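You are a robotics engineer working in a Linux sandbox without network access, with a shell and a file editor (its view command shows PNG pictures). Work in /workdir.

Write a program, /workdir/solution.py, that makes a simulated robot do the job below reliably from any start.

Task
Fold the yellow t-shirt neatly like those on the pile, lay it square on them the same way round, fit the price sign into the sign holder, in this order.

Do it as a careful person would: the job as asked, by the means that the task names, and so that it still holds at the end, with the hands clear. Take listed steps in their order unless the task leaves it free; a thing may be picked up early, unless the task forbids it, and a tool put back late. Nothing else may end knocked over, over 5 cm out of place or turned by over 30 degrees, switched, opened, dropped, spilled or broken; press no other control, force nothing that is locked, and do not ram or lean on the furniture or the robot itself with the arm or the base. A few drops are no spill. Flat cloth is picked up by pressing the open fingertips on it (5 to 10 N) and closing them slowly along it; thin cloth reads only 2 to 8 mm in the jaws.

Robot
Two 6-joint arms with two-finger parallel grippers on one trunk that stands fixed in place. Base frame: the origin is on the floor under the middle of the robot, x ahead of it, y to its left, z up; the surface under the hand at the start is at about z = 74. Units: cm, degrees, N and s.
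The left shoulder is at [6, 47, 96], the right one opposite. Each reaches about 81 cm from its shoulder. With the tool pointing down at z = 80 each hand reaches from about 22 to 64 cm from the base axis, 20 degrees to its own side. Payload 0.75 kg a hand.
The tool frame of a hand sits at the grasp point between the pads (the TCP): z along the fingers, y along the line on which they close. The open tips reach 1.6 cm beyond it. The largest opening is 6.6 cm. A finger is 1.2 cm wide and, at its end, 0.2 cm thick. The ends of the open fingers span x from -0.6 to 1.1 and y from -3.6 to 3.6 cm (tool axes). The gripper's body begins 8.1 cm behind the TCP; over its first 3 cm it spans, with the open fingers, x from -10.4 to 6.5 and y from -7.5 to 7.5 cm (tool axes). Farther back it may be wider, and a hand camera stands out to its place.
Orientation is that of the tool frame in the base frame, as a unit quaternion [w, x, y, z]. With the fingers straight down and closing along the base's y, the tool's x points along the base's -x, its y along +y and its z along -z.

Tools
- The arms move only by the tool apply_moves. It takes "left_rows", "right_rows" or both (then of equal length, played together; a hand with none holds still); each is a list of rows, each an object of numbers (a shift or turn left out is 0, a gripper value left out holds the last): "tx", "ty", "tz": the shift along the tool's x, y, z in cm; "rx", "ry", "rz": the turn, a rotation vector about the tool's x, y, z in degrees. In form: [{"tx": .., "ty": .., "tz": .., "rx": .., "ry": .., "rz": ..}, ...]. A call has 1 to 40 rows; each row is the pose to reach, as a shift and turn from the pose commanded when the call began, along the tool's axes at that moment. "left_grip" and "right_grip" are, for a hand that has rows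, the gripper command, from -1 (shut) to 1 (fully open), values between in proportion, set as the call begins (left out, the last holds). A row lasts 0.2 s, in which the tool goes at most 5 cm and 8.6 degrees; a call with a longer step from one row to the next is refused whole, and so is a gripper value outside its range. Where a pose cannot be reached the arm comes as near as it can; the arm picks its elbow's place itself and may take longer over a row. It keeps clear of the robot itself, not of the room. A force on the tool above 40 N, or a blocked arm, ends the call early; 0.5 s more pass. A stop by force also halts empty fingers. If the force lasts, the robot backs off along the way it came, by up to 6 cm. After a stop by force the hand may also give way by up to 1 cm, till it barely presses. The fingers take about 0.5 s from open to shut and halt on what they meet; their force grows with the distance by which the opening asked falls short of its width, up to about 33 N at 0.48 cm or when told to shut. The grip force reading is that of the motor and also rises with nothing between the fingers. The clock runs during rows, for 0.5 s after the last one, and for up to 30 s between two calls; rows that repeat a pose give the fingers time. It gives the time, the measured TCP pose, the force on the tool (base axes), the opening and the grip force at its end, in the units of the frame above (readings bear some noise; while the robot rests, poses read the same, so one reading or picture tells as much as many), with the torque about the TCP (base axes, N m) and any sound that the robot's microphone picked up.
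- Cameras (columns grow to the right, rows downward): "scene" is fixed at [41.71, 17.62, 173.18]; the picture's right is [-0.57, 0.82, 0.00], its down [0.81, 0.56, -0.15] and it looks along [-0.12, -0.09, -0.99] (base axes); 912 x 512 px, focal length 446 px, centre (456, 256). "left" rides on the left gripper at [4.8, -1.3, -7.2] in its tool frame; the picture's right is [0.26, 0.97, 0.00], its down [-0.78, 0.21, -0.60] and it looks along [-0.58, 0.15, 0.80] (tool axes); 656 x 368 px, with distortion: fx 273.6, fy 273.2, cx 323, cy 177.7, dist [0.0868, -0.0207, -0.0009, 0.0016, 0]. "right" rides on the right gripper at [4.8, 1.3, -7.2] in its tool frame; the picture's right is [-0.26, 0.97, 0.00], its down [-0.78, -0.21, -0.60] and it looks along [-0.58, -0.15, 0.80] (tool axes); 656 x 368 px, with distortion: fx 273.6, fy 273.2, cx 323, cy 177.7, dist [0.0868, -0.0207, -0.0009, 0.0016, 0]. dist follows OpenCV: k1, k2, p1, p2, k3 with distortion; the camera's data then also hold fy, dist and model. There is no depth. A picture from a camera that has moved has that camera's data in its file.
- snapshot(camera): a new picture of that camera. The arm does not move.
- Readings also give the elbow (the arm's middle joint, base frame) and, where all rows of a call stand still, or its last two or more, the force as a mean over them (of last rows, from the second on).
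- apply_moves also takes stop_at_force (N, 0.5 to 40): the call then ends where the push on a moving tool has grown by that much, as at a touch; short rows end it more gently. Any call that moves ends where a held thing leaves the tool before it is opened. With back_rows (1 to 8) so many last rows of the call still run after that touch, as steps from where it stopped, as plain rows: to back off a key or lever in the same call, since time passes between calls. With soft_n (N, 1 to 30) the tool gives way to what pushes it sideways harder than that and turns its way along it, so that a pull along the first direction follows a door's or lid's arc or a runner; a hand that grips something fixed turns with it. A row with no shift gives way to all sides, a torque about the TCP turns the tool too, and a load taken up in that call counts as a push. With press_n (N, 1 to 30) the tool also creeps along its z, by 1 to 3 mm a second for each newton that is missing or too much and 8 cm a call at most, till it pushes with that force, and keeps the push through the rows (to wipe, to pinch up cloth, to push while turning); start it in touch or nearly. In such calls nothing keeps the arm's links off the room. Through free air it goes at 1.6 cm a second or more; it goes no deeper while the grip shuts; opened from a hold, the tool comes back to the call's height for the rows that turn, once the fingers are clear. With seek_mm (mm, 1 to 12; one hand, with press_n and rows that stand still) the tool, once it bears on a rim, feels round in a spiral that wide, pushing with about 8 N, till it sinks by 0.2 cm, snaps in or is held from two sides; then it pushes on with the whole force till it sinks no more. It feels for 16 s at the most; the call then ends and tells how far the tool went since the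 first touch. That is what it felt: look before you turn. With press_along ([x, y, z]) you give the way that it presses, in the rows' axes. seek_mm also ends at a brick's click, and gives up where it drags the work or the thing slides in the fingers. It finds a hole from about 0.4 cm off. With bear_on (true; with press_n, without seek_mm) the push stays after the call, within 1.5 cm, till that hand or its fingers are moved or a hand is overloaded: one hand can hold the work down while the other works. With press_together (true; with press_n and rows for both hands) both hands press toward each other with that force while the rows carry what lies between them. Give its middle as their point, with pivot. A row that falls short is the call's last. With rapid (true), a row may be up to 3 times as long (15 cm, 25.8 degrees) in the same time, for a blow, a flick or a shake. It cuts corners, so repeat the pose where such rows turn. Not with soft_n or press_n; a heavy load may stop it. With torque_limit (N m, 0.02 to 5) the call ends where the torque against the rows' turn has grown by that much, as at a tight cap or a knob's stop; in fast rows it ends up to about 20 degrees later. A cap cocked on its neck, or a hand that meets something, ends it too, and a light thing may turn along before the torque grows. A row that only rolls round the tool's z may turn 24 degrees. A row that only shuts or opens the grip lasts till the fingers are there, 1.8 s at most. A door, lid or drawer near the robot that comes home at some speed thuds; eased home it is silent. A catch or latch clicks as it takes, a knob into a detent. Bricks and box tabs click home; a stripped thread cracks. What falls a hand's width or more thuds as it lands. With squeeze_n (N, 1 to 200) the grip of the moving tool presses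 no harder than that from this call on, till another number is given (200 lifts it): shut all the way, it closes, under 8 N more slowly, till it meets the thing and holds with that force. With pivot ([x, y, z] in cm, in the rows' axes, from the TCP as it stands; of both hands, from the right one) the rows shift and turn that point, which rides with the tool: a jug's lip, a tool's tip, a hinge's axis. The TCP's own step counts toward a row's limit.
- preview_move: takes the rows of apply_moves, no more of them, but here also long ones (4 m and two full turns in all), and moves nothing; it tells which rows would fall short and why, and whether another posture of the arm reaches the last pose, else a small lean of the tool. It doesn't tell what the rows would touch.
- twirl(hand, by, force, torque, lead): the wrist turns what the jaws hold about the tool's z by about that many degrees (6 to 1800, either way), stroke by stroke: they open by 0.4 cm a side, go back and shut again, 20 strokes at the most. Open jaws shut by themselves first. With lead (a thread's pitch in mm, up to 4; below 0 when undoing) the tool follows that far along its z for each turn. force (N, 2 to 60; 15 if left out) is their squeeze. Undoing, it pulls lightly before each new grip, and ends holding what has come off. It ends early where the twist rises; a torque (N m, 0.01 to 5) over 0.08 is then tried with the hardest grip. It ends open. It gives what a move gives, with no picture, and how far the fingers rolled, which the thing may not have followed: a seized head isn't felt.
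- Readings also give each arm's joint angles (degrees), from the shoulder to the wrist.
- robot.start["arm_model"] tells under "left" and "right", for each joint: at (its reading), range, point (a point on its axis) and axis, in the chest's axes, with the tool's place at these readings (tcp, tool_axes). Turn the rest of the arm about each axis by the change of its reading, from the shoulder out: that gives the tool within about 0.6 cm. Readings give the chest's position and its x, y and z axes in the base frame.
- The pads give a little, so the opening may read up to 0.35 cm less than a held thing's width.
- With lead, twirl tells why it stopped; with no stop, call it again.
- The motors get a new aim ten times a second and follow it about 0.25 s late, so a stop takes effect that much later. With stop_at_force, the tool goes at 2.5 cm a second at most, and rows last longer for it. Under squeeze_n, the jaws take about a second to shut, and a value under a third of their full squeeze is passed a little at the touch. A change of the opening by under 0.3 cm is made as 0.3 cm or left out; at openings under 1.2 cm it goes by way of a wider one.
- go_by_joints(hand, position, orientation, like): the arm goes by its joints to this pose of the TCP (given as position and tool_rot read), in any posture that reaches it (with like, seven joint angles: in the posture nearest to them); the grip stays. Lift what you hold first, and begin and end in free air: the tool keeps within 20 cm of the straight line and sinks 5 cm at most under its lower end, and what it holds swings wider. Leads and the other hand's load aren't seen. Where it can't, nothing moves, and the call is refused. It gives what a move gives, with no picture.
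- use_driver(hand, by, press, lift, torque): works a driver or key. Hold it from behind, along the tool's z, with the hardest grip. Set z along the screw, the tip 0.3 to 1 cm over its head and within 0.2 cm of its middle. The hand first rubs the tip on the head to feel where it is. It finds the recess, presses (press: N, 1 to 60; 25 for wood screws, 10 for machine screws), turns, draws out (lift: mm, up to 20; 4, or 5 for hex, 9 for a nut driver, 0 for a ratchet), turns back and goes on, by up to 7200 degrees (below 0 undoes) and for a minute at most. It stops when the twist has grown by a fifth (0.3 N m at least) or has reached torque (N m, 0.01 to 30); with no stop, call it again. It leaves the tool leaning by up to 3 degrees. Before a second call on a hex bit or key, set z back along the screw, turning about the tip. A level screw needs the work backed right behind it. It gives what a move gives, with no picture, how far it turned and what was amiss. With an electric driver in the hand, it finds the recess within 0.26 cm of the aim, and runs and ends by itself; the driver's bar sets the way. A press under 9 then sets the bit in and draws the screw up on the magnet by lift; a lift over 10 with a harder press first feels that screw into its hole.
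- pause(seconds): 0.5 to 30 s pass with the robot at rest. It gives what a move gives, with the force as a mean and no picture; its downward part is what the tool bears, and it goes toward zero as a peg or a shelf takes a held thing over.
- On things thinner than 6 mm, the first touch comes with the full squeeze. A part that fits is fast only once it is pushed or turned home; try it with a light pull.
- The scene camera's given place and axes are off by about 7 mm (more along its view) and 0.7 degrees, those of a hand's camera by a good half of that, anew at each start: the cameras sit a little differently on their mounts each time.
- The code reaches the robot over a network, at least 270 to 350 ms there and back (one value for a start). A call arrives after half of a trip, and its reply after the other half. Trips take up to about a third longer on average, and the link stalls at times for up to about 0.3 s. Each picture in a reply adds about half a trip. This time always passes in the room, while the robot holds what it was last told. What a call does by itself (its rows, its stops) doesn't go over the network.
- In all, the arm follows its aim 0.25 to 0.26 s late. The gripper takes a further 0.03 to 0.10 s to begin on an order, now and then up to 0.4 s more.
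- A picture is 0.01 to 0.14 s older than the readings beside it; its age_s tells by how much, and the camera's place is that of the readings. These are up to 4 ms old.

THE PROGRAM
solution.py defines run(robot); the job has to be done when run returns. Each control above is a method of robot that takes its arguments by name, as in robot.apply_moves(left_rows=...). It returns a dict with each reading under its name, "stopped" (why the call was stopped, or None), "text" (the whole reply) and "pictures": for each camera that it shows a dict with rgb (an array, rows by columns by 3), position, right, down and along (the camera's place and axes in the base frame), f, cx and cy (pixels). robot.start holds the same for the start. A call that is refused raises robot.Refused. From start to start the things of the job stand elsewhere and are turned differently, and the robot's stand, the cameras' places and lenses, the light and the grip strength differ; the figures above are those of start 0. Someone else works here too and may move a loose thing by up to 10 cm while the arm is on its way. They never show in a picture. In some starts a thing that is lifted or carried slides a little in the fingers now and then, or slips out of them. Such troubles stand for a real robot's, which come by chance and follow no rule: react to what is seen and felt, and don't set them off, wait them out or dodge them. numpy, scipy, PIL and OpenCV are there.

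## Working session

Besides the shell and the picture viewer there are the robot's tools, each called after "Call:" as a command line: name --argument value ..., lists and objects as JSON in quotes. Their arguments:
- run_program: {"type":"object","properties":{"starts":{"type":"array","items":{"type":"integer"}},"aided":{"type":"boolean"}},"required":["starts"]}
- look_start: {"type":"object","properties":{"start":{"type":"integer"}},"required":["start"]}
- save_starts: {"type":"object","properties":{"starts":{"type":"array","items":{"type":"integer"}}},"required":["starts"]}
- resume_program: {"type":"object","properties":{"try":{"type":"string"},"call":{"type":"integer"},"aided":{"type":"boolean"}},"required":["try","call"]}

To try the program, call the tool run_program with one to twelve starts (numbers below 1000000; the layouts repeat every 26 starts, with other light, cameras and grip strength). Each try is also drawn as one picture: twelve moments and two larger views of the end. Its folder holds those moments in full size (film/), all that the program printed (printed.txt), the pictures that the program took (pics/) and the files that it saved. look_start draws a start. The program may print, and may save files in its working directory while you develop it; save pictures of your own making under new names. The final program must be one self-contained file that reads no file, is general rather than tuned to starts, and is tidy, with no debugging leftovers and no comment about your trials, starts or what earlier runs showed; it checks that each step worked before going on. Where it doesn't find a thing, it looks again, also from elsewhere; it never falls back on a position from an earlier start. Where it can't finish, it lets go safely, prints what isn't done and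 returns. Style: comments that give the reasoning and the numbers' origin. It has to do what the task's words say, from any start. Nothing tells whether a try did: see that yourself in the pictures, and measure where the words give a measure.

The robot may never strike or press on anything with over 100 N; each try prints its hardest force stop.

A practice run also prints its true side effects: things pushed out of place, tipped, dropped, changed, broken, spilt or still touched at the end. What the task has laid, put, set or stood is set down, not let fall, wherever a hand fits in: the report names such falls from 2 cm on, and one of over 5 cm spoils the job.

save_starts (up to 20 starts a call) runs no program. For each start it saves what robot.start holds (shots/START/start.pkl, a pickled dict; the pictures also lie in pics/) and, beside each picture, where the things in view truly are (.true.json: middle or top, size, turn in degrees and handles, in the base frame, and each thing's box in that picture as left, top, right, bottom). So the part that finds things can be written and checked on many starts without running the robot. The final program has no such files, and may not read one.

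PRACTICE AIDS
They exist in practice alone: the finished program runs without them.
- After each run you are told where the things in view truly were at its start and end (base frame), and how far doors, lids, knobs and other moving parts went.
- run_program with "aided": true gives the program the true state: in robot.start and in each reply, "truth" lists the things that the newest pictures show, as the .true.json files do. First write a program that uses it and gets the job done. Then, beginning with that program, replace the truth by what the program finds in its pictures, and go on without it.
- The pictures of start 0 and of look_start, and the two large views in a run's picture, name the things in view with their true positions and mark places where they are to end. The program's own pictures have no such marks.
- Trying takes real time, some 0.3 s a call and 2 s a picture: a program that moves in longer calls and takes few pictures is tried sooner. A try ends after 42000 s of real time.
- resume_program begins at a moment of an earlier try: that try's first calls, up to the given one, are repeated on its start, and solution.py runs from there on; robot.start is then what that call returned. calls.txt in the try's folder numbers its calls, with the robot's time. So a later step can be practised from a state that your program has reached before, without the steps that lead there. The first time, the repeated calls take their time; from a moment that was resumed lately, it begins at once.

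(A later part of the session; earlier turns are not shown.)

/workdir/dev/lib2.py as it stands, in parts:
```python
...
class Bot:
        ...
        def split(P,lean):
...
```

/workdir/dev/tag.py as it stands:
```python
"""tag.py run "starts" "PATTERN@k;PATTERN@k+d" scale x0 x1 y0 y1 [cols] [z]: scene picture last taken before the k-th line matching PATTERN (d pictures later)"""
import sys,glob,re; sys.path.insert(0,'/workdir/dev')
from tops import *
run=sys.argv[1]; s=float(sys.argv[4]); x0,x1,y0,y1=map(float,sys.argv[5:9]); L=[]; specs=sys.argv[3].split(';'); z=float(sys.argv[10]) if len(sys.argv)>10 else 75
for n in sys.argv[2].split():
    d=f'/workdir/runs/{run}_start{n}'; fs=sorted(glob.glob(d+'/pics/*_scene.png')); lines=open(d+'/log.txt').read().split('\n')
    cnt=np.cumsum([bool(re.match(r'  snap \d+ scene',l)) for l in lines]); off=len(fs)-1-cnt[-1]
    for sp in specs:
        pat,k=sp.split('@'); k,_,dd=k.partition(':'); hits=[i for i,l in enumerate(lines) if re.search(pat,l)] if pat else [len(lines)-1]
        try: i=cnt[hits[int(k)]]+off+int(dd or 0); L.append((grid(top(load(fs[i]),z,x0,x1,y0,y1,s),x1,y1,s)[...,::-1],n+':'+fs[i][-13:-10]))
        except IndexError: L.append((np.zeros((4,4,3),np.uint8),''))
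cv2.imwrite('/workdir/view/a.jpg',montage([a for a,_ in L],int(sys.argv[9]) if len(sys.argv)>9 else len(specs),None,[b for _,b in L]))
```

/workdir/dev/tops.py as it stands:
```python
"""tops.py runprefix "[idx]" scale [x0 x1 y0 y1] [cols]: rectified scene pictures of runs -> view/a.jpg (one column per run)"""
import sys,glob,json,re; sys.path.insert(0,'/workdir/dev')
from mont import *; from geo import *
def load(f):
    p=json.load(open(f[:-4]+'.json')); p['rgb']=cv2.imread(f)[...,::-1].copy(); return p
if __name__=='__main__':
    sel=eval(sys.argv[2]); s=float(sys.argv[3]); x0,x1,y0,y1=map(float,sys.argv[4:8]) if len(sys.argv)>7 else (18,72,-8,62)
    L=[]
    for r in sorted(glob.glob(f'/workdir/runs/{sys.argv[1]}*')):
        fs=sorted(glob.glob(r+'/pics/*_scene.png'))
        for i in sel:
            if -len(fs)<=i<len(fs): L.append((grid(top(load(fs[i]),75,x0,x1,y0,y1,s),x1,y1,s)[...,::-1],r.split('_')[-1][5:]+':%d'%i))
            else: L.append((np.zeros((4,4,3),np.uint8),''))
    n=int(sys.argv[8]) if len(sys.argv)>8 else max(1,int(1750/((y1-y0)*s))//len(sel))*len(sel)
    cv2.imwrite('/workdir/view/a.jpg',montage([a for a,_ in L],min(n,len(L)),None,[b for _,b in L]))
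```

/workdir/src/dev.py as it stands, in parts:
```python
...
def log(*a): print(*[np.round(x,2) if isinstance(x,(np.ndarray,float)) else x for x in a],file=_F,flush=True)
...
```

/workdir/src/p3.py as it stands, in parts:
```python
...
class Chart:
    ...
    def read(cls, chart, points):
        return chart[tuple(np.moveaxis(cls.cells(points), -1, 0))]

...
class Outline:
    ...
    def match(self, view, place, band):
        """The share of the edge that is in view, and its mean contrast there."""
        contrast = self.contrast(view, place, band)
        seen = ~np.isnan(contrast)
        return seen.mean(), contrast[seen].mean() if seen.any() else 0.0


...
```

View /workdir/view/a.jpg

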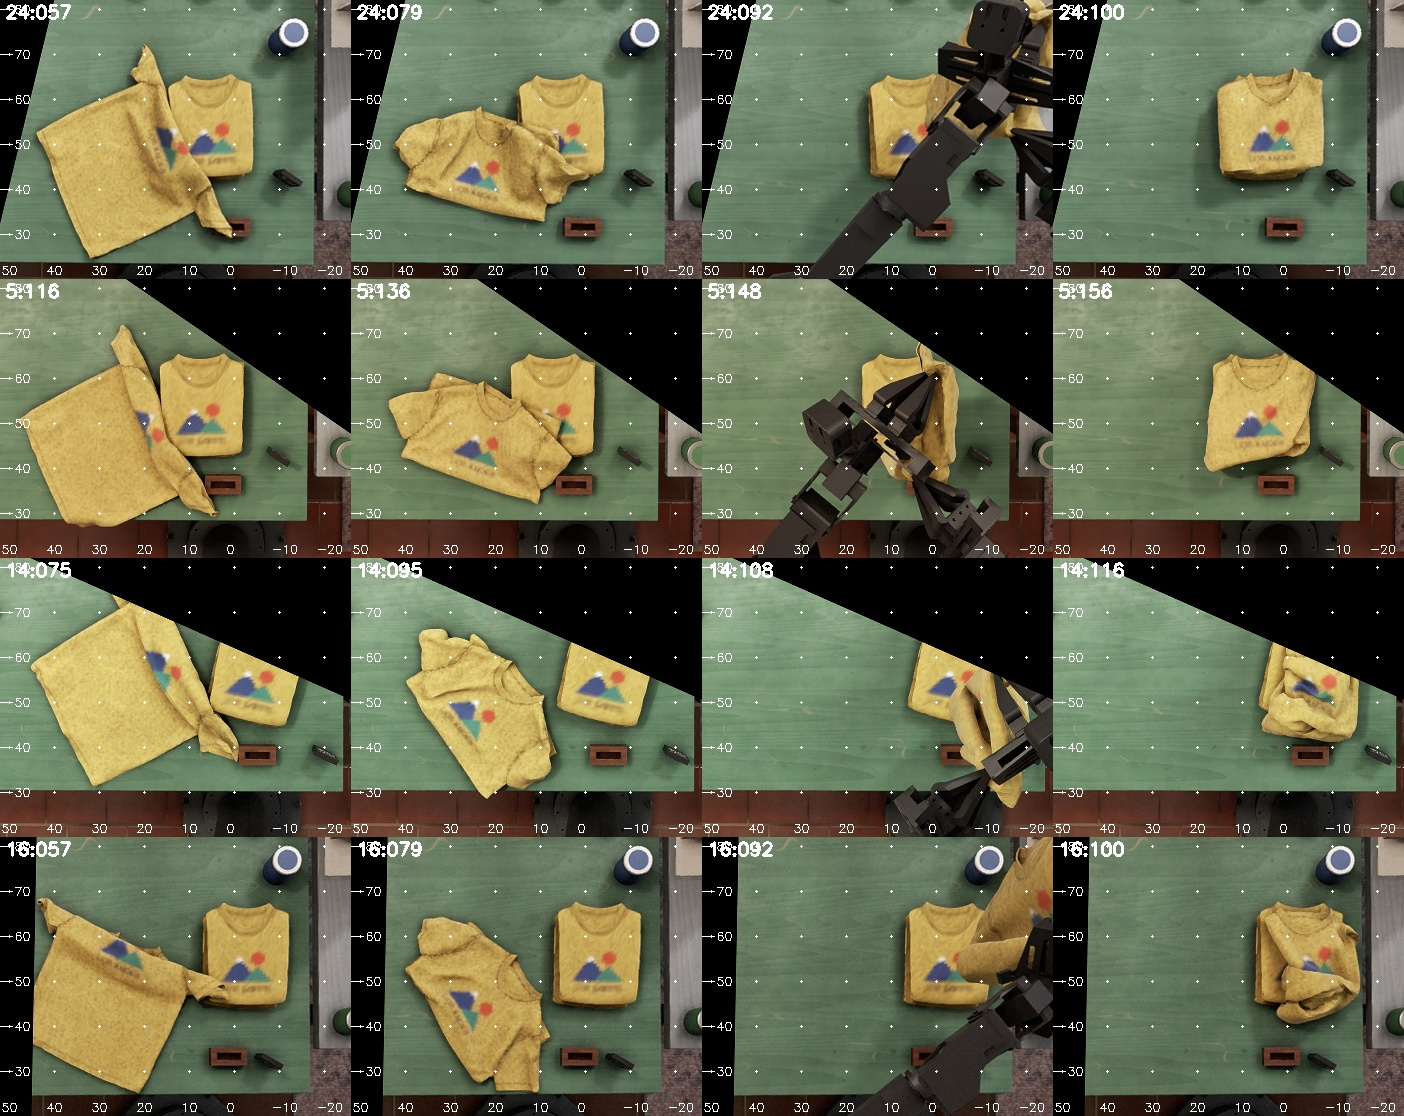

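```bash
cd /workdir; for s in 24 5 14 16; do echo "== $s"; awk '/^DOUBLED \(/{p=1} /^STATE laid/{print; getline; print; exit} p' runs/029_start$s/log.txt | grep -v "park" | cut -c1-330; done
```

```text
== 24
DOUBLED (37.1 23.6 h-15.0) (37.5 25.6 h-15.0) 21.46 1.99 7.48 [1.   0.75 1.   0.44]
[64 hover t=153.2 w=2052] r [37.2 16.  91.8] e[-0.1 -0.4 -1.2] F[-4 -8 -1] o3.47 g0.0 q[35 -2 52  0] | l [51.  13.8 92.2] e[-0.2  0.3 -0.8] F[-7  6 -3] o3.52 g0.1 q[42  0 92  0] 
  snap 65 scene ('own', [[55.5, 34.6, 75.1], [53.4, 8.1, 79.0], [45.2, 0.9, 78.3], [51.8, 39.3, 74.3]], [57.8, 19.4, 75.1], 80.8) ([55.8, 6.0], 2.0) ([55.7, 6.4], 0.0)
DISTURBED 0.0
[66 pinch t=155.7 w=2058] r [36.6 14.7 76.9] e[-0.5 -0.5 -1.1] F[-3 -5  1] o3.98 g0.0 q[ 48  39  37 -61] | l [51.1 13.7 82.3] e[-0.1  0.2 -0.2] F[ 2 -2  1] o4.01 g0.1 q[53  0 76  9] 
[67 pinch t=157.2 w=2089] r [37.2 15.5 75.4] e[-0.3 -0.2 -0.5] F[-5 -6  5] o3.96 g0.0 q[ 43  39  37 -61] | l [51.2 13.6 80.2] e[-0.1  0.3 -0.2] F[-2  2  4] o4.01 g0.0 q[53  0 74  9] 
[68 pinch t=159.0 w=2141] r [37.3 15.6 75.3] e[-0.3 -0.  -0.5] F[-3 -5  7] o3.96 g0.0 q[ 42  40  37 -61] 
[69 pinch t=164.8 w=2293] r [37.5 15.7 75.2] e[ 0.2  0.  -0.1] F[2 2 8] o0.37 g11.2 q[ 42  41  36 -62] 
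[70 pinch t=166.6 w=2346] l [51.2 13.6 80.2] e[-0.1  0.2 -0.2] F[-2  2  7] o4.0 g0.1 q[53  0 74  9] 
[71 pinch t=172.4 w=2480] l [51.1 13.4 80.2] e[-0.1 -0.2  0. ] F[0 0 8] o0.46 g9.1 q[53  0 74 10] 
[72 carry t=176.0 w=2530] r [ 37.7  19.7 112.7] e[ 0.2  1.3 -4.9] F[ 1  0 -3] o0.34 g9.7 q[ 32  -2  32 -27] | l [ 51.7  15.7 115.5] e[ 0.1  0.2 -0.9] F[-6  4 -4] o0.42 g8.2 q[39  0 86 10] 
[73 carry t=179.1 w=2563] r [ 47.1   2.8 114.7] e[ 0.4  1.1 -3.2] F[3 5 1] o0.34 g9.5 q[ 68  -2  24 -60] | l [ 61.1   1.9 117.7] e[ 0.1  0.2 -0.8] F[-4  3 -1] o0.42 g7.8 q[37  0 32 30] 
  snap 74 scene ('own', [[62.7, -4.2, 94.9], [65.9, 0.2, 112.8], [61.7, -3.7, 106.4], [61.4, 3.2, 84.2]], [66.5, 3.5, 109.9], 119.2) ([55.9, 5.9], 2.0) ([55.7, 6.4], 0.0)
[75 carry t=185.5 w=2633] r [46.5 -2.9 80.4] e[-0.4 -0.2 -2.5] F[4 5 0] o0.34 g10.1 q[ 87  -2  16 -61] | l [61.2 -2.6 83.7] e[ 0.1  0.2 -0.2] F[ 2 -2  1] o0.41 g7.7 q[39  1 26 30] 
[76 release t=186.9 w=2649] l [61.2 -2.6 83.6] e[ 0.1  0.2 -0.3] F[ 2 -1  1] o2.52 g0.1 q[39  1 25 30] | r [46.5 -2.9 80.4] e[-0.4 -0.2 -2.5] F[ 2  3 -2] o2.53 g0.0 q[ 87  -1  16 -61] 
[77 release t=188.4 w=2664] l [60.9 -2.3 88.5] e[-0.2  0.5 -4.4] F[-1  0 -2] o2.52 g0.2 q[34  0 37 30] | r [46.5 -3.1 88.4] e[-0.4 -0.3 -3.5] F[ 1 -1 -2] o2.53 g0.2 q[ 83  -2  28 -60] 
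  snap 81 scene ('own', [[60.7, 5.0, 78.7], [64.9, 1.8, 78.3], [58.7, 3.8, 78.5], [56.3, 5.6, 78.9]], [65.5, 4.7, 78.6], 82.3)
STATE laid {'name': 'yellow t-shirt', 'centre': [54.9, 5.3, 79.3], 'corners': [[47.0, -5.7, 78.6], [67.3, -3.7, 77.2], [63.4, 15.9, 79.0], [45.6, 15.6, 80.3]], 'top_z': 82.3, 'own_corners': [[60.7, 5.0, 78.7], [64.9, 1.8, 78.3], [58.7, 3.8, 78.5], [56.3, 5.6, 78.9]], 'lies_open': 0.31, 'neck': [65.5, 4.7, 78.6]}
   REL [5.6, -1.8, 9.7, -5.2, 3.6, -2.9, 1.3, -1.0, 10.4, -2.3, -8.5, -12.0, 11.9, -10.8, 8.8, 9.0, -9.0, 9.4]
== 5
DOUBLED (38.9 23.6 h-20.0) (39.1 23.7 h-18.2) 21.36 -2.37 -13.07 [1.   0.74 1.   0.38]
[117 hover t=255.0 w=2923] r [39.2 13.2 91.8] e[-0.  -0.5 -1.3] F[-4 -7 -1] o3.46 g0.1 q[40  3 53 -1] | l [51.1  9.4 92.1] e[-0.1  0.4 -0.9] F[-6  5 -2] o3.5 g0.0 q[40  0 85  0] 
  snap 118 scene ('own', [[62.9, 31.9, 74.2], [52.9, 3.8, 78.7], [45.2, 5.3, 77.9], [55.6, 40.8, 75.2]], [58.5, 16.8, 76.4], 80.0) ([56.3, 5.6], 1.0) ([56.1, 6.0], -2.0)
DISTURBED 0.0
[119 pinch t=257.5 w=2928] r [39.1 12.6 78. ] e[-0.3 -0.1 -0.5] F[1 2 2] o3.95 g0.0 q[ 47  31  41 -48] | l [51.   9.4 82.2] e[-0.2  0.3 -0.3] F[ 1 -1  2] o3.99 g0.1 q[43  0 78 12] 
[120 pinch t=258.9 w=2939] r [39.4 12.6 76.2] e[-0.3 -0.3 -0.3] F[-4 -6  7] o3.95 g0.0 q[ 46  32  40 -50] | l [51.2  9.2 80.2] e[-0.2  0.5 -0.2] F[-6  8  6] o3.99 g0.1 q[41  0 77 12] 
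[121 pinch t=260.7 w=2961] r [39.5 12.7 76.1] e[-0.2 -0.2 -0.3] F[-5 -5  7] o3.95 g0.0 q[ 46  32  40 -50] 
[122 pinch t=261.9 w=2979] r [39.7 12.7 76.1] e[ 0.2 -0.  -0.1] F[-3 -6  7] o0.42 g31.5 q[ 45  32  40 -50] 
[123 pinch t=263.7 w=2999] l [51.2  9.1 80.2] e[-0.1  0.4 -0.2] F[-7  7  7] o3.99 g0.1 q[41  0 77 12] 
[124 pinch t=269.5 w=3070] l [51.3  8.9 80.2] e[ 0.1 -0.2  0. ] F[1 0 6] o0.38 g8.9 q[40  0 77 12] 
[125 carry t=273.1 w=3105] r [ 40.9  16.2 112.9] e[ 0.7  0.8 -4.6] F[ 1 -2 -3] o0.38 g31.9 q[ 37   3  34 -26] | l [ 52.4  10.5 114. ] e[ 0.5 -0.4 -2.7] F[-1  2 -3] o0.35 g8.4 q[39  0 77 12] 
[126 carry t=276.1 w=3127] r [ 49.7   0.6 114.8] e[ 0.6  0.7 -3.2] F[4 5 2] o0.38 g31.9 q[ 68   4  24 -61] | l [ 62.1   0.8 117.6] e[ 0.1 -0.  -1. ] F[-4  2  0] o0.35 g8.2 q[38  0 24 29] 
  snap 127 scene ('own', [[54.5, -0.3, 84.5], [48.6, 1.2, 96.1], [59.5, -2.7, 107.1], [58.6, 3.3, 84.4]], [67.0, 0.6, 108.5], 118.7) ([56.3, 5.6], 1.0) ([56.1, 6.0], -2.0)
[128 carry t=282.6 w=3198] r [48.7 -4.9 80.5] e[-0.5 -0.2 -2.4] F[ 6  4 -2] o0.38 g32.2 q[ 86   3  16 -61] | l [62.  -3.8 83.5] e[-0.1 -0.2 -0.6] F[-1  0  1] o0.35 g8.4 q[45 -1  8 31] 
[129 release t=284.2 w=3220] l [61.9 -3.9 83.5] e[-0.1 -0.2 -0.5] F[ 3 -2  1] o2.45 g0.0 q[45  0  7 30] | r [48.7 -4.9 80.5] e[-0.5 -0.2 -2.5] F[-2 -1  1] o2.48 g0.1 q[ 86   3  16 -61] 
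[130 release t=285.6 w=3233] l [61.6 -3.5 88.8] e[-0.5  0.1 -4.2] F[ 1  0 -2] o2.45 g0.0 q[46  0 16 30] | r [48.6 -4.9 88.5] e[-0.5 -0.4 -3.5] F[ 0  0 -3] o2.48 g0.0 q[ 83   3  28 -61] 
  snap 134 scene ('own', [[51.6, 3.7, 79.3], [47.8, 11.5, 80.3], [58.6, 0.4, 78.7], [53.6, 5.4, 78.6]], [66.0, 4.5, 78.3], 83.3)
STATE laid {'name': 'yellow t-shirt', 'centre': [52.2, 5.6, 79.5], 'corners': [[63.4, -7.3, 75.0], [64.1, 13.2, 78.7], [44.0, 16.4, 77.9], [45.9, -4.8, 77.6]], 'top_z': 83.3, 'own_corners': [[51.6, 3.7, 79.3], [47.8, 11.5, 80.3], [58.6, 0.4, 78.7], [53.6, 5.4, 78.6]], 'lies_open': 0.31, 'neck': [66.0, 4.5, 78.3]}
   REL [-4.9, -1.9, -8.6, 5.9, 2.1, -5.3, -2.9, -0.2, 9.5, -1.3, 6.8, -13.0, 7.7, 7.4, -12.4, 10.9, -10.7, -10.4]
== 14
DOUBLED (40.6 30.8 h-50.0) (41.3 32.4 h-56.3) 23.33 1.8 3.21 [1.   0.8  1.   0.75]
[79 hover t=174.4 w=1844] l [34.4 25.6 92.6] e[-0.3  0.7 -0.4] F[-3  2  0] o3.49 g0.0 q[110  -1  66   0] | r [44.9 13.8 91.8] e[-0.  -0.5 -1.3] F[-5 -6 -1] o3.46 g0.0 q[35  6 44  0] 
  snap 80 scene ('own', [[64.7, 25.8, 74.2], [38.8, 7.3, 75.1], [34.2, 11.4, 74.1], [64.3, 34.7, 74.9]], [54.5, 14.2, 74.2], 78.0) ([57.4, -4.0], -13.0) ([57.2, -3.8], -16.0)
DISTURBED 0.0
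[81 pinch t=178.3 w=1849] l [34.7 24.8 78.4] e[ 0.  -0.   0.1] F[ 1 -1  2] o3.98 g0.0 q[117  -1  40 -78] | r [44.6 12.6 77.3] e[-0.1 -0.4 -0.7] F[-1 -2  1] o3.95 g0.0 q[48 -9 24 20] 
[82 pinch t=179.9 w=1873] l [34.6 24.8 76.3] e[ 0.  -0.   0.1] F[0 0 2] o3.98 g0.0 q[118  -1  37 -80] | r [44.8 13.  75.8] e[ 0.1 -0.4 -0.1] F[-3 -7  7] o3.95 g0.1 q[ 45 -10  24  21] 
[83 pinch t=181.7 w=1917] l [34.7 24.8 75.9] e[ 0.1 -0.  -0.3] F[-3  1 13] o3.94 g0.1 q[118  -1  36 -80] 
[84 pinch t=183.9 w=1979] l [34.9 24.7 75.9] e[ 0.2 -0.   0. ] F[3 0 9] o0.34 g33.1 q[118  -1  35 -80] 
[85 pinch t=185.7 w=2031] r [44.8 13.2 75.8] e[ 0.  -0.1 -0.1] F[-2 -5  8] o3.95 g0.0 q[ 44 -10  24  21] 
[86 pinch t=191.5 w=2196] r [44.9 13.4 75.7] e[ 0.1  0.1 -0.1] F[-1 -1  8] o0.23 g4.5 q[ 44 -10  24  21] 
[87 carry t=195.1 w=2277] l [ 36.3  25.9 114.3] e[ 0.2 -0.1 -1.7] F[ 1  0 -2] o0.34 g33.1 q[127  -6  19 -74] | r [ 47.8  16.1 112.5] e[ 0.6  1.1 -5.2] F[ 0  1 -1] o0.22 g4.1 q[32  5 20  8] 
[88 carry t=199.2 w=2350] l [ 46.9  -6.2 116.7] e[ 0.7  0.2 -1.5] F[-3  5 -3] o0.34 g32.7 q[ 56  -2  29 -44] | r [ 60.6  -9.1 115.7] e[-0.1  0.9 -2.5] F[-5 -2 -2] o0.22 g4.0 q[37  6 54  0] 
  snap 89 scene ('own', [[48.8, -9.6, 85.2], [45.8, -10.7, 97.6], [52.2, -12.7, 104.7], [51.9, -5.2, 82.9]], [62.3, -10.5, 102.9], 118.5) ([57.4, -4.0], -13.0) ([57.2, -3.8], -16.0)
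[90 carry t=205.6 w=2457] l [ 44.9 -10.1  82.4] e[-0.   0.7 -1.2] F[-3  5  1] o0.34 g32.8 q[ 64  -2  16 -44] | r [ 58.2 -13.9  80.3] e[-1.   0.1 -2.9] F[7 4 2] o0.22 g3.9 q[47  6 64  0] 
[91 release t=211.3 w=2541] l [ 44.7 -10.3  82.4] e[-0.2  0.5 -1.2] F[-1  2  1] o2.53 g0.1 q[ 64  -2  16 -43] | r [ 58.4 -14.1  80.4] e[-0.9 -0.2 -2.7] F[ 0  0 -1] o2.52 g0.0 q[46  6 64  1] 
[92 release t=212.8 w=2560] l [ 44.7 -10.2  88.2] e[-0.2  0.6 -4.4] F[ 0  0 -2] o2.53 g0.0 q[ 60  -2  27 -44] | r [ 58.6 -13.9  88.2] e[-0.5 -0.  -4. ] F[ 1  0 -2] o2.52 g0.1 q[34  6 78  1] 
  snap 96 scene ('own', [[48.6, -9.3, 78.4], [44.6, 6.4, 74.2], [54.3, -2.4, 80.5], [55.4, -4.6, 78.3]], [63.4, -4.3, 78.3], 84.7)
STATE laid {'name': 'yellow t-shirt', 'centre': [51.6, -4.4, 79.8], 'corners': [[63.4, -11.9, 78.8], [65.4, 0.3, 78.4], [43.6, 6.6, 74.2], [42.8, -12.3, 77.3]], 'top_z': 84.7, 'own_corners': [[48.6, -9.3, 78.4], [44.6, 6.4, 74.2], [54.3, -2.4, 80.5], [55.4, -4.6, 78.3]], 'lies_open': 0.25, 'neck': [63.4, -4.3, 78.3]}
   REL [-6.5, -7.7, -14.7, 6.2, -3.0, 0.5, -1.3, -1.3, 6.3, 1.2, 8.5, -6.1, 6.9, 6.2, -15.8, 6.1, -11.2, -12.3]
== 16
DOUBLED (39.2 31.3 h-55.0) (40.0 32.0 h-59.5) 23.3 0.45 1.35 [1.   0.76 1.   0.78]
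[64 hover t=152.3 w=2033] l [33.2 26.  92.7] e[-0.2  0.6 -0.3] F[-3  2  0] o3.52 g0.1 q[112   0  66  -1] | r [41.  12.5 91.5] e[ 0.3 -0.7 -1.5] F[-4 -6 -1] o3.5 g0.0 q[38  4 54  0] 
  snap 65 scene ('own', [[63.9, 25.0, 74.2], [37.7, 7.3, 74.5], [26.9, 10.1, 75.0], [63.0, 33.4, 74.8]], [51.3, 12.6, 74.2], 76.6) ([56.1, -2.9], -2.0) ([55.9, -2.8], -4.0)
DISTURBED 0.0
[66 pinch t=156.2 w=2040] l [33.3 25.5 78.3] e[-0.1  0.1  0. ] F[ 1 -1  2] o4.03 g0.1 q[121   0  38 -80] | r [40.  11.6 77. ] e[-0.1 -0.5 -0.7] F[-1 -3  1] o4.0 g0.1 q[ 51 -36  38  62] 
[67 pinch t=157.7 w=2070] l [33.2 25.5 76.1] e[-0.2  0.3 -0.1] F[-1  2  4] o4.03 g0.1 q[121   0  35 -80] | r [40.5 12.6 75.9] e[ 0.3 -0.1  0.3] F[-4 -8  9] o4.0 g0.3 q[ 45 -36  38  62] 
[68 pinch t=159.4 w=2118] l [33.3 25.4 76. ] e[-0.1  0.2 -0.2] F[-2  3  9] o4.0 g0.1 q[121   0  35 -80] 
[69 pinch t=161.7 w=2176] l [33.4 25.3 76. ] e[ 0.1 -0.1 -0. ] F[-1  3  8] o0.35 g25.1 q[121  -1  34 -80] 
[70 pinch t=163.4 w=2220] r [40.5 12.6 75.9] e[ 0.3 -0.   0.2] F[1 1 8] o4.0 g0.0 q[ 45 -36  39  62] 
[71 pinch t=169.2 w=2374] r [40.5 12.6 75.9] e[-0.  0.  0.] F[1 0 8] o0.53 g4.8 q[ 45 -36  38  62] 
[72 carry t=172.9 w=2435] l [ 35.1  26.4 113.9] e[ 0.   0.  -2.1] F[ 1  0 -2] o0.35 g24.9 q[130   3  18 -83] | r [ 43.3  15.1 112.7] e[ 0.5  1.1 -4.9] F[ 0 -1 -3] o0.3 g24.8 q[36  3 34 30] 
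[73 carry t=176.9 w=2481] l [ 47.3  -6.6 117. ] e[ 0.6  0.7 -1.3] F[-2  6 -3] o0.35 g24.9 q[ 54   1  29 -46] | r [ 60.3  -7.5 117. ] e[-0.3  0.3 -1.3] F[-8 -4 -3] o0.3 g24.9 q[40  4 48  0] 
  snap 74 scene ('own', [[50.5, -9.3, 84.6], [45.4, -9.2, 95.6], [55.6, -12.2, 105.5], [55.7, -5.9, 83.1]], [66.5, -7.1, 106.4], 117.3) ([56.1, -2.9], -2.0) ([55.9, -2.8], -4.0)
[75 carry t=183.3 w=2569] l [ 46.8 -11.3  82.7] e[ 0.1  0.5 -1. ] F[-3  5  0] o0.35 g25.1 q[ 58   1  14 -46] | r [ 59.9 -12.   82.3] e[-0.5 -0.  -1. ] F[-6 -2  0] o0.3 g25.2 q[40  4 64  0] 
[76 release t=184.5 w=2585] l [ 46.6 -11.4  82.7] e[-0.1  0.3 -1.1] F[-3  6  2] o2.55 g0.1 q[ 58   0  14 -46] | r [ 60.  -12.2  82.1] e[-0.4 -0.2 -1.2] F[-9 -5  0] o2.5 g0.0 q[39  4 65  0] 
[77 release t=185.9 w=2601] l [ 46.4 -11.2  88.3] e[-0.4  0.6 -4.4] F[ 1 -1 -2] o2.55 g0.1 q[ 56   0  24 -46] | r [ 59.7 -12.4  88.1] e[-0.7 -0.4 -4.2] F[-1  0 -3] o2.5 g0.0 q[40  4 68  0] 
  snap 81 scene ('own', [[49.3, -10.2, 78.3], [44.2, 0.0, 75.9], [55.5, -4.4, 80.6], [56.1, -4.6, 78.9]], [64.4, -3.4, 78.8], 85.4)
STATE laid {'name': 'yellow t-shirt', 'centre': [52.1, -5.2, 79.9], 'corners': [[46.2, -14.4, 77.6], [65.3, -9.0, 78.3], [63.2, 5.4, 78.8], [42.2, 1.7, 76.3]], 'top_z': 85.4, 'own_corners': [[49.3, -10.2, 78.3], [44.2, 0.0, 75.9], [55.5, -4.4, 80.6], [56.1, -4.6, 78.9]], 'lies_open': 0.26, 'neck': [64.4, -3.4, 78.8]}
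   REL [-6.5, -7.8, -11.5, 2.4, -0.2, -2.0, 0.4, -2.2, 8.7, -1.1, -9.6, -12.0, 9.6, -6.7, 7.6, 7.7, -13.5, 4.2]
```

```bash
cd /workdir; cat > dev/pin.py <<'E'
import sys,glob,re
for d in sorted(glob.glob(f'/workdir/runs/{sys.argv[1]}_*')):
    L=open(d+'/log.txt').read().split('\n'); out=[]; t0=0; prev=None
    for l in L:
        m=re.match(r'\[(\d+) (\w+) t=([\d.]+)',l)
        if not m: continue
        t=float(m[3])
        hs=re.findall(r'([lr]) \[[^\]]*\] e.*? o([\d.]+) g([\d.]+)',l)
        if m[2]=='pinch' and len(hs)==1 and float(hs[0][1])<1: out.append(f"{hs[0][0]}{float(hs[0][1]):.2f}/{float(hs[0][2]):.0f}({t-t0:.0f}s)")
        if m[2]=='carry' and prev=='pinch': out.append('>'+','.join(f"{h}{float(o):.2f}/{float(g):.0f}" for h,o,g in hs)+' |')
        t0=t; prev=m[2]
    print(d.split('start')[1],*out)
E
python3 dev/pin.py 029; python3 dev/pin.py 028
```

```text
1 r0.41/10(6s) l0.31/8(6s) >r0.41/10,l0.22/4 | l0.62/27(2s) r0.00/26(1s) r0.00/26(1s) r0.00/25(1s)
12 r0.30/34(1s) l0.34/11(6s) >r0.27/33,l0.34/10 | l0.34/33(4s) r0.27/33(2s) >l0.30/34,r0.27/34 | l0.00/25(1s) r0.00/26(1s) l0.23/7(6s) r0.00/26(1s) r0.00/25(1s)
14 r0.30/33(1s) l0.22/33(1s) >r0.28/33,l0.19/32 | l0.56/4(6s) r0.26/33(2s) >l0.30/34,r0.25/33 | l0.34/33(2s) r0.23/4(6s) >l0.34/33,r0.22/4 |
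15 l0.23/33(1s) >l0.23/32 | r0.31/33(1s) l0.31/32(1s) >r0.27/33,l0.27/32 | l0.31/33(2s) r0.00/0(6s) r0.39/11(6s) >l0.31/33,r0.35/10 |
16 r0.30/25(1s) l0.38/8(6s) >r0.30/25,l0.35/8 | l0.25/25(2s) r0.30/25(3s) >l0.23/25,r0.30/25 | l0.35/25(2s) r0.53/5(6s) >l0.35/25,r0.30/25 |
19 r0.35/9(6s) l0.41/5(6s) >r0.35/10,l0.29/2 |
2 r0.34/8(6s) l0.40/7(6s) >r0.34/8,l0.37/6 |
23 l0.28/33(1s) >l0.24/33 | r0.28/33(2s) l0.32/33(2s) >r0.28/33,l0.32/33 | l0.32/33(2s) r0.44/6(6s) >l0.28/33,r0.40/5 | l0.00/23(1s) r0.00/25(1s) l0.00/26(2s) r0.00/26(1s) l0.00/23(1s) r0.00/26(1s)
24 r0.27/33(1s) l0.37/10(6s) >r0.27/33,l0.36/10 | l0.32/33(2s) r0.41/4(6s) >l0.32/33,r0.37/3 | r0.37/11(6s) l0.46/9(6s) >r0.34/10,l0.42/8 |
4 l0.29/31(1s) >l0.29/31 | r0.34/11(6s) l0.42/7(6s) >r0.34/12,l0.40/7 | l0.40/7(6s) r0.00/7(6s) r0.38/10(6s) >l0.38/7,r0.38/10 |
5 l0.32/32(1s) >l0.32/33 | r0.32/32(2s) l0.38/11(6s) >r0.32/32,l0.38/10 | l0.59/4(6s) r0.38/9(6s) >l0.32/32,r0.38/9 | r0.42/32(1s) l0.38/9(6s) >r0.38/32,l0.35/8 |
9 r0.35/9(6s) l0.38/10(6s) >r0.33/9,l0.35/10 |
1 r0.41/6(6s) l0.31/33(1s) >r0.38/5,l0.29/33 | l0.26/32(1s) r0.19/33(1s) >l0.24/33,r0.19/33 | l0.00/26(1s) r0.36/8(6s) l0.34/33(1s) >l0.34/33,r0.36/8 |
11 r0.31/33(1s) l0.37/12(6s) >r0.27/34,l0.37/12 |
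12 r0.34/33(1s) l0.34/12(6s) >r0.30/33,l0.34/10 | l0.38/8(6s) r0.27/32(4s) >l0.34/7,r0.27/33 | r0.23/7(6s) l0.38/7(6s) >r0.23/7,l0.34/7 |
14 r0.18/34(1s) l0.41/32(2s) >r0.18/33,l0.32/33 |
16 r0.28/25(1s) l0.35/8(6s) >r0.28/25,l0.35/7 |
19 r0.26/6(6s) l0.41/6(6s) >r0.26/6,l0.38/4 | l0.23/22(2s) r0.58/3(6s) >l0.20/22,r0.52/2 | l0.38/22(2s) r0.67/9(6s) >l0.38/22,r0.46/22 |
2 r0.25/32(2s) l0.40/11(6s) >r0.25/32,l0.37/10 |
22 r0.36/14(6s) l0.36/32(2s) >r0.36/13,l0.34/32 | l0.31/32(2s) r0.50/4(6s) >l0.31/32,r0.50/5 | l0.42/11(6s) r0.73/20(2s) >l0.39/10,r0.70/20 |
24 r0.31/33(1s) l0.42/8(6s) >r0.31/33,l0.41/7 | l0.61/3(6s) r0.19/33(2s) >l0.36/33,r0.14/33 | r0.41/11(6s) l0.41/4(6s) >r0.41/10,l0.20/33 |
4
5 r0.24/32(1s) l0.38/7(6s) >r0.24/32,l0.38/7 |
9 r0.40/10(6s) l0.35/11(6s) >r0.40/10,l0.33/11 | l0.28/33(2s) r0.50/5(6s) >l0.28/33,r0.45/4 | l0.42/33(2s) r0.50/20(2s) >l0.40/33,r0.42/33 |
```

```bash
cd /workdir; for s in 12 23; do echo "== $s"; awk '/^DOUBLED \(/{p=1} /^TROUBLE/{print; exit} p' runs/029_start$s/log.txt | grep -v "park" | cut -c1-260 | head -16; done;  echo == 1;  awk '/^FLAT \(/{p=1} /^TROUBLE/{print; exit} p' runs/029_start1/log.txt | grep -v "park" | cut -c1-260 | head -12
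```

```text
== 12
DOUBLED (27.8 19.1 h5.0) (28.0 19.9 h5.9) 21.88 -1.14 -4.62 [1.   0.77 1.   0.34]
[79 hover t=183.3 w=2108] l [30.9 13.4 93.1] e[-0.2  2.6  0.1] F[-2  4 -1] o3.5 g0.1 q[94  3 71  0] | r [44.3  7.4 92.9] e[-1.  -4.2 -0.1] F[-4 -7 -2] o3.46 g0.1 q[54 -1 47  0] ['left hand out of reach, approached as far as the arm can: row 23 (row 23: the arm
  snap 80 scene ('own', [[46.6, 36.5, 74.2], [43.5, 8.4, 74.1], [41.8, 7.3, 76.7], [40.1, 40.3, 74.1]], [49.2, 20.1, 74.8], 77.6) ([56.3, -3.4], 8.0) ([56.3, -2.6], 5.0)
DISTURBED 0.0
[81 pinch t=185.4 w=2110] l [31.1 12.6 91.8] e[-0.   1.8 13.5] F[-1  0  1] o3.99 g0.0 q[94  3 69 -6] | r [44.3  7.6 92.9] e[-0.1 -3.4 14.6] F[-1 -3  0] o3.95 g0.0 q[54 -1 46  0] ['right hand out of reach, approached as far as the arm can: row 1 (row 1: the arm
[82 pinch t=186.4 w=2111] l [31.3 12.3 90.2] e[ 0.1  1.5 11.9] F[ 1 -1  2] o3.99 g0.0 q[ 95   3  66 -12] | r [44.3  7.9 92.8] e[-0.1 -3.1 14.5] F[1 1 1] o3.95 g0.1 q[54 -3 45  3] ['right hand out of reach, approached as far as the arm can: row 1 (row 1: the ar
[83 pinch t=187.5 w=2112] l [31.2 12.  88.2] e[0.  1.1 9.9] F[ 1 -1  1] o3.99 g0.1 q[ 96   3  63 -18] | r [44.4  8.2 91.2] e[-0.1 -2.8 12.9] F[-1 -3  0] o3.95 g0.0 q[54 -4 44  6] ['right hand out of reach, approached as far as the arm can: row 1 (row 1: the ar
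[84 pinch t=188.8 w=2113] l [31.8 12.5 82.9] e[0.6 1.6 4.5] F[ 0 17  2] o3.99 g0.0 q[ 98   3  56 -28] | r [45.8  7.9 86.2] e[ 1.4 -3.1  7.9] F[ -3 -23   0] o3.95 g0.1 q[ 54 -13  40  16] ['right hand out of reach, approached as far as the arm can: row 2 (row 2:
[85 pinch t=191.0 w=2114] l [32.4 13.4 79. ] e[1.1 2.5 2.8] F[ 1 -2 -3] o3.99 g0.0 q[ 98   2  53 -28] | r [46.6  8.1 82.2] e[ 2.2 -2.9  6. ] F[1 3 3] o3.95 g0.0 q[ 52 -18  37  22] ['stopped in row 7 (right hand): the force on the tool passed its limit at 40 N 
[86 pinch t=192.9 w=2116] l [32.6 13.  78.8] e[ 0.2 -0.4 -0.2] F[0 3 3] o3.99 g0.2 q[ 98   2  51 -28] 
[87 pinch t=194.1 w=2117] l [32.6 13.  78.5] e[-0.1 -0.  -0.2] F[1 0 2] o0.0 g25.4 q[ 98   2  51 -28] 
[88 pinch t=195.9 w=2118] r [46.9  8.2 82.4] e[0.3 0.  0.2] F[2 2 2] o3.95 g0.0 q[ 52 -18  36  21] 
[89 pinch t=197.2 w=2119] r [46.9  8.2 82.4] e[ 0.   0.  -0.1] F[ 0 -1  2] o0.0 g25.9 q[ 52 -18  36  22] 
[90 pinch t=198.3 w=2124] l [32.4 13.3 78.5] e[-0.1  2.3  0.1] F[-1  2  0] o3.99 g0.1 q[ 98   2  52 -28] | r [46.8  8.3 82.4] e[ 3.6 -2.7  4. ] F[2 3 0] o3.99 g0.1 q[ 52 -19  36  22] ['stopped in row 2 (left hand): the arm was blocked (arm near the other arm);
[91 pinch t=199.9 w=2137] l [32.8 13.3 77.4] e[0.3 2.3 1.2] F[-2 16 -2] o3.99 g0.0 q[ 98   2  50 -30] | r [47.   8.  81.3] e[ 3.8 -3.   5.1] F[ -2 -19   4] o3.99 g0.0 q[ 52 -20  36  25] ['right hand out of reach, approached as far as the arm can: row 4 (row 4:
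[92 pinch t=201.0 w=2157] l [32.8 13.3 77.4] e[0.3 2.3 1.2] F[-2 16 -3] o3.99 g0.0 q[ 98   2  50 -30] | r [47.1  8.  81.3] e[ 3.9 -3.   5.1] F[  0 -16   4] o3.99 g0.0 q[ 52 -20  35  25] ['right hand out of reach, approached as far as the arm can: row 1 (row 1:
== 23
DOUBLED (39.4 11.5 h-5.0) (38.7 10.9 h-3.1) 22.65 -1.42 -6.53 [1.   0.69 1.   0.34]
[87 hover t=196.5 w=2219] l [40.2  4.4 93.3] e[-0.4  3.   0.3] F[-4  5 -1] o3.44 g0.0 q[49  0 88  0] | r [52.4 -3.8 93.1] e[-1.8 -4.   0.1] F[-5 -5 -1] o3.52 g0.0 q[54 -1 57  1] ['left hand out of reach, approached as far as the arm can: row 21 (row 21: the ar
  snap 88 scene ('own', [[59.2, 24.4, 74.2], [56.0, -3.9, 78.8], [51.5, -6.4, 78.9], [53.4, 31.6, 75.3]], [60.3, 8.4, 75.9], 82.8) ([58.8, -2.2], 8.0) ([58.8, -1.4], 6.0)
DISTURBED 0.0
[89 pinch t=198.7 w=2222] l [40.5  4.  92. ] e[-0.2  2.6 13.7] F[-1  1  0] o3.96 g0.0 q[49  0 87 -7] | r [52.5 -3.6 92.8] e[-1.1 -3.5 10.2] F[-5 -6 -1] o4.0 g0.0 q[54 -2 57  1] ['right hand out of reach, approached as far as the arm can: row 1 (row 1: the arm 
[90 pinch t=201.1 w=2223] l [44.1  5.2 82.6] e[3.4 3.8 4.3] F[ 6 -5 -1] o3.96 g0.1 q[ 48  -1  79 -37] | r [55.9 -4.2 84.4] e[ 2.3 -4.1  1.8] F[-1 -2 -2] o4.0 g0.0 q[ 35 -10  65  16] ['stopped in row 8 (left hand): the arm was blocked (hand on the other arm); t
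[91 pinch t=204.4 w=2243] l [44.8  4.9 79.2] e[4.2 3.5 3. ] F[ 3 -4  0] o3.96 g0.0 q[ 50  -1  73 -38] | r [56.7 -4.2 81.4] e[ 3.1 -4.1  0.9] F[ 4  3 -1] o4.0 g0.1 q[ 40 -12  57  19] ['stopped in row 11 (left hand): the arm was blocked (hand on the other arm); 
[92 pinch t=206.3 w=2284] l [44.9  4.8 79.2] e[ 0.1 -0.1 -0.1] F[-3  3  2] o3.96 g0.0 q[ 50  -1  72 -38] 
[93 pinch t=207.6 w=2312] l [45.   4.7 78.9] e[ 0.1 -0.1 -0.2] F[-1  2  2] o0.0 g22.7 q[ 50  -1  72 -38] 
[94 pinch t=209.5 w=2356] r [56.9 -4.1 81.3] e[ 0.2  0.1 -0.1] F[ 0 -1  1] o4.0 g0.0 q[ 40 -12  56  19] 
[95 pinch t=210.8 w=2376] r [56.8 -4.2 81.1] e[-0.1 -0.1 -0.2] F[-5 -4  1] o0.0 g25.3 q[ 40 -12  56  19] 
[96 pinch t=212.5 w=2394] l [45.4  4.7 80.9] e[3.5 3.5 2.6] F[ 4 -6  0] o4.0 g0.1 q[ 43  -1  79 -41] | r [56.5 -5.4 83.5] e[ 4.  -5.4  0.8] F[-3 -2  0] o4.0 g0.2 q[ 34 -12  66  19] ['stopped in row 4 (left hand): the arm was blocked (hand on the other arm); th
[97 pinch t=215.4 w=2423] l [45.5  4.4 78.2] e[3.7 3.2 2. ] F[-2 29  7] o4.0 g0.0 q[ 45  -1  75 -41] | r [56.6 -5.4 80.4] e[ 4.2 -5.5 -0.2] F[ -4 -32  -3] o4.0 g0.1 q[ 38 -12  60  20] 
[98 pinch t=216.9 w=2450] l [45.6  4.4 78.1] e[3.7 3.2 1.9] F[ 1 24  8] o3.96 g0.1 q[ 45  -1  74 -41] ["left hand out of reach, approached as far as the arm can: row 3 (row 3: the arm would meet the robot's body; short by 0.0 cm and 0.0 degrees)"]
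[99 pinch t=218.5 w=2470] l [45.6  4.4 78.1] e[ 0.   0.  -0.1] F[-3 29  5] o0.0 g25.8 q[ 45  -1  75 -41] ["left hand out of reach, approached as far as the arm can: row 1 (row 1: the arm would meet the robot's body; short by 0.0 cm and 0.0 degrees)"]
[100 pinch t=219.6 w=2482] r [56.7 -5.4 80.2] e[ 4.2 -5.5 -0.3] F[ -2 -28  -3] o4.0 g0.1 q[ 38 -12  60  20] ["right hand out of reach, approached as far as the arm can: row 1 (row 1: the arm would meet the robot's body; short by 0.0 cm and 0.0 degrees)"]
== 1
FLAT (52.3 19.9 h-55.0) (38.8 28.5 h-37.8) 1.0 0.77998084 0.95 None
[47 hover t=113.0 w=1490] l [64.7 26.1 92. ] e[-0.2  0.1 -1. ] F[-7  2 -2] o4.01 g0.0 q[37 -1 77  0] | r [47.4  3.8 92.1] e[ 0.2 -0.5 -0.9] F[-5 -6 -2] o4.01 g0.2 q[36  0 68  0] 
  snap 48 scene ('own', [[47.1, 39.5, 74.3], [28.6, 16.4, 74.2], [37.0, 2.4, 74.1], [72.7, 29.8, 74.1]], [57.1, 12.3, 74.7], 77.6) ([56.7, -1.6], 17.0) ([56.5, -0.8], 14.0)
DISTURBED 0.0
[49 pinch t=116.7 w=1501] l [64.2 25.5 78. ] e[-0.2  0.2 -0.5] F[-1  1  1] o3.5 g0.1 q[ 42 -32  68  83] | r [46.9  3.6 82.1] e[-0.1 -0.3 -0.5] F[1 2 1] o3.5 g0.1 q[40  0 61 -1] 
[50 pinch t=118.1 w=1537] l [64.4 25.5 76.3] e[-0.2  0.3 -0.2] F[-7  4  6] o3.48 g0.0 q[ 40 -32  67  83] | r [46.8  3.7 79.7] e[-0.2 -0.5 -0.8] F[-7 -8  3] o3.5 g0.1 q[40  0 60 -1] 
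[51 pinch t=120.0 w=1586] l [64.5 25.4 76.3] e[-0.1  0.3 -0.2] F[-4  3  7] o3.48 g0.1 q[ 40 -32  67  83] 
[52 pinch t=121.9 w=1659] l [64.7 25.2 76.4] e[ 0.2 -0.2  0.1] F[-1 -1  7] o0.62 g26.6 q[ 40 -33  66  83] 
[53 pinch t=123.7 w=1742] r [46.9  3.9 79.4] e[-0.1 -0.2 -1.1] F[-5 -6  6] o3.5 g0.0 q[39  0 59 -1] 
[54 pinch t=125.0 w=1800] r [46.9  4.1 79.4] e[-0.   0.2  0. ] F[-1 -2  6] o0.0 g25.9 q[39  0 59 -1] 
[55 pinch t=126.6 w=1863] r [47.5  4.6 81.4] e[-0.1 -0.2 -1.1] F[3 3 1] o3.5 g0.0 q[36  0 60 -2] 
[56 pinch t=128.1 w=1921] r [47.6  4.7 79.7] e[-0.2 -0.2 -0.7] F[-6 -6  2] o3.5 g0.1 q[37  0 58 -2] 
```

```bash
cd /workdir; cat dev/clr3.py; python3 dev/tag.py 029 "19 2 1 9 4 15" "^HEAP@0;^HEAP@-1;^FLAT \(@0" 4 20 82 -26 56 6
```

```text
from clr2 import *
CASES={'left':[(50,4,4),(57,8,4),(57,7,-4),(58,9,0),(58,7,-3),(56,6,2),(50,2,22)],'right':[(57,-2,14),(53,-10,-12),(54,-4,0),(49,-8,6),(54,0,13),(58,-4,2),(56,-5,6),(59,-7,-22),(58,-1,12),(56,-3,20)]}
PATH=[(-5,117),(-1,108.7),(5,103),(11.3,97.5),(2,90),(-9.5,83.3)]; sp=13.8
def pose(h,p,t,tw): return radial(h,p+UP*2*ramp(distance(h,p),50,78),t,tw)
if __name__=='__main__':
  for far in CASES:
    res=[]
    Ps=[Place(vec(*c[:2]),c[2]) for c in CASES[far]]
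    N={tw:[[pose(other(far),P(-8.9,l,z),70,tw) for l,z in PATH] for P in Ps] for tw in range(-90,91,30)}
    F={(t,tw):[[pose(far,P(-8.9+sp,l,z),t,tw) for l,z in PATH] for P in Ps] for t in (15,45) for tw in range(-90,91,30)}
    for tw,A in N.items():
        for k,B in F.items():
            g=np.array([[gap(a,b) for a,b in zip(x,y)] for x,y in zip(A,B)]); res.append((g.min(1).mean(),tw,k,g.min(1),g.min(0)))
    res.sort(key=lambda r:-r[0]); print(far)
    for r in res[:12]+[r for r in res if r[1]==0 and r[2]==(15,0)]: print('  %.1f'%r[0],*r[1:3],np.round(r[3],1),np.round(r[4],1))
```

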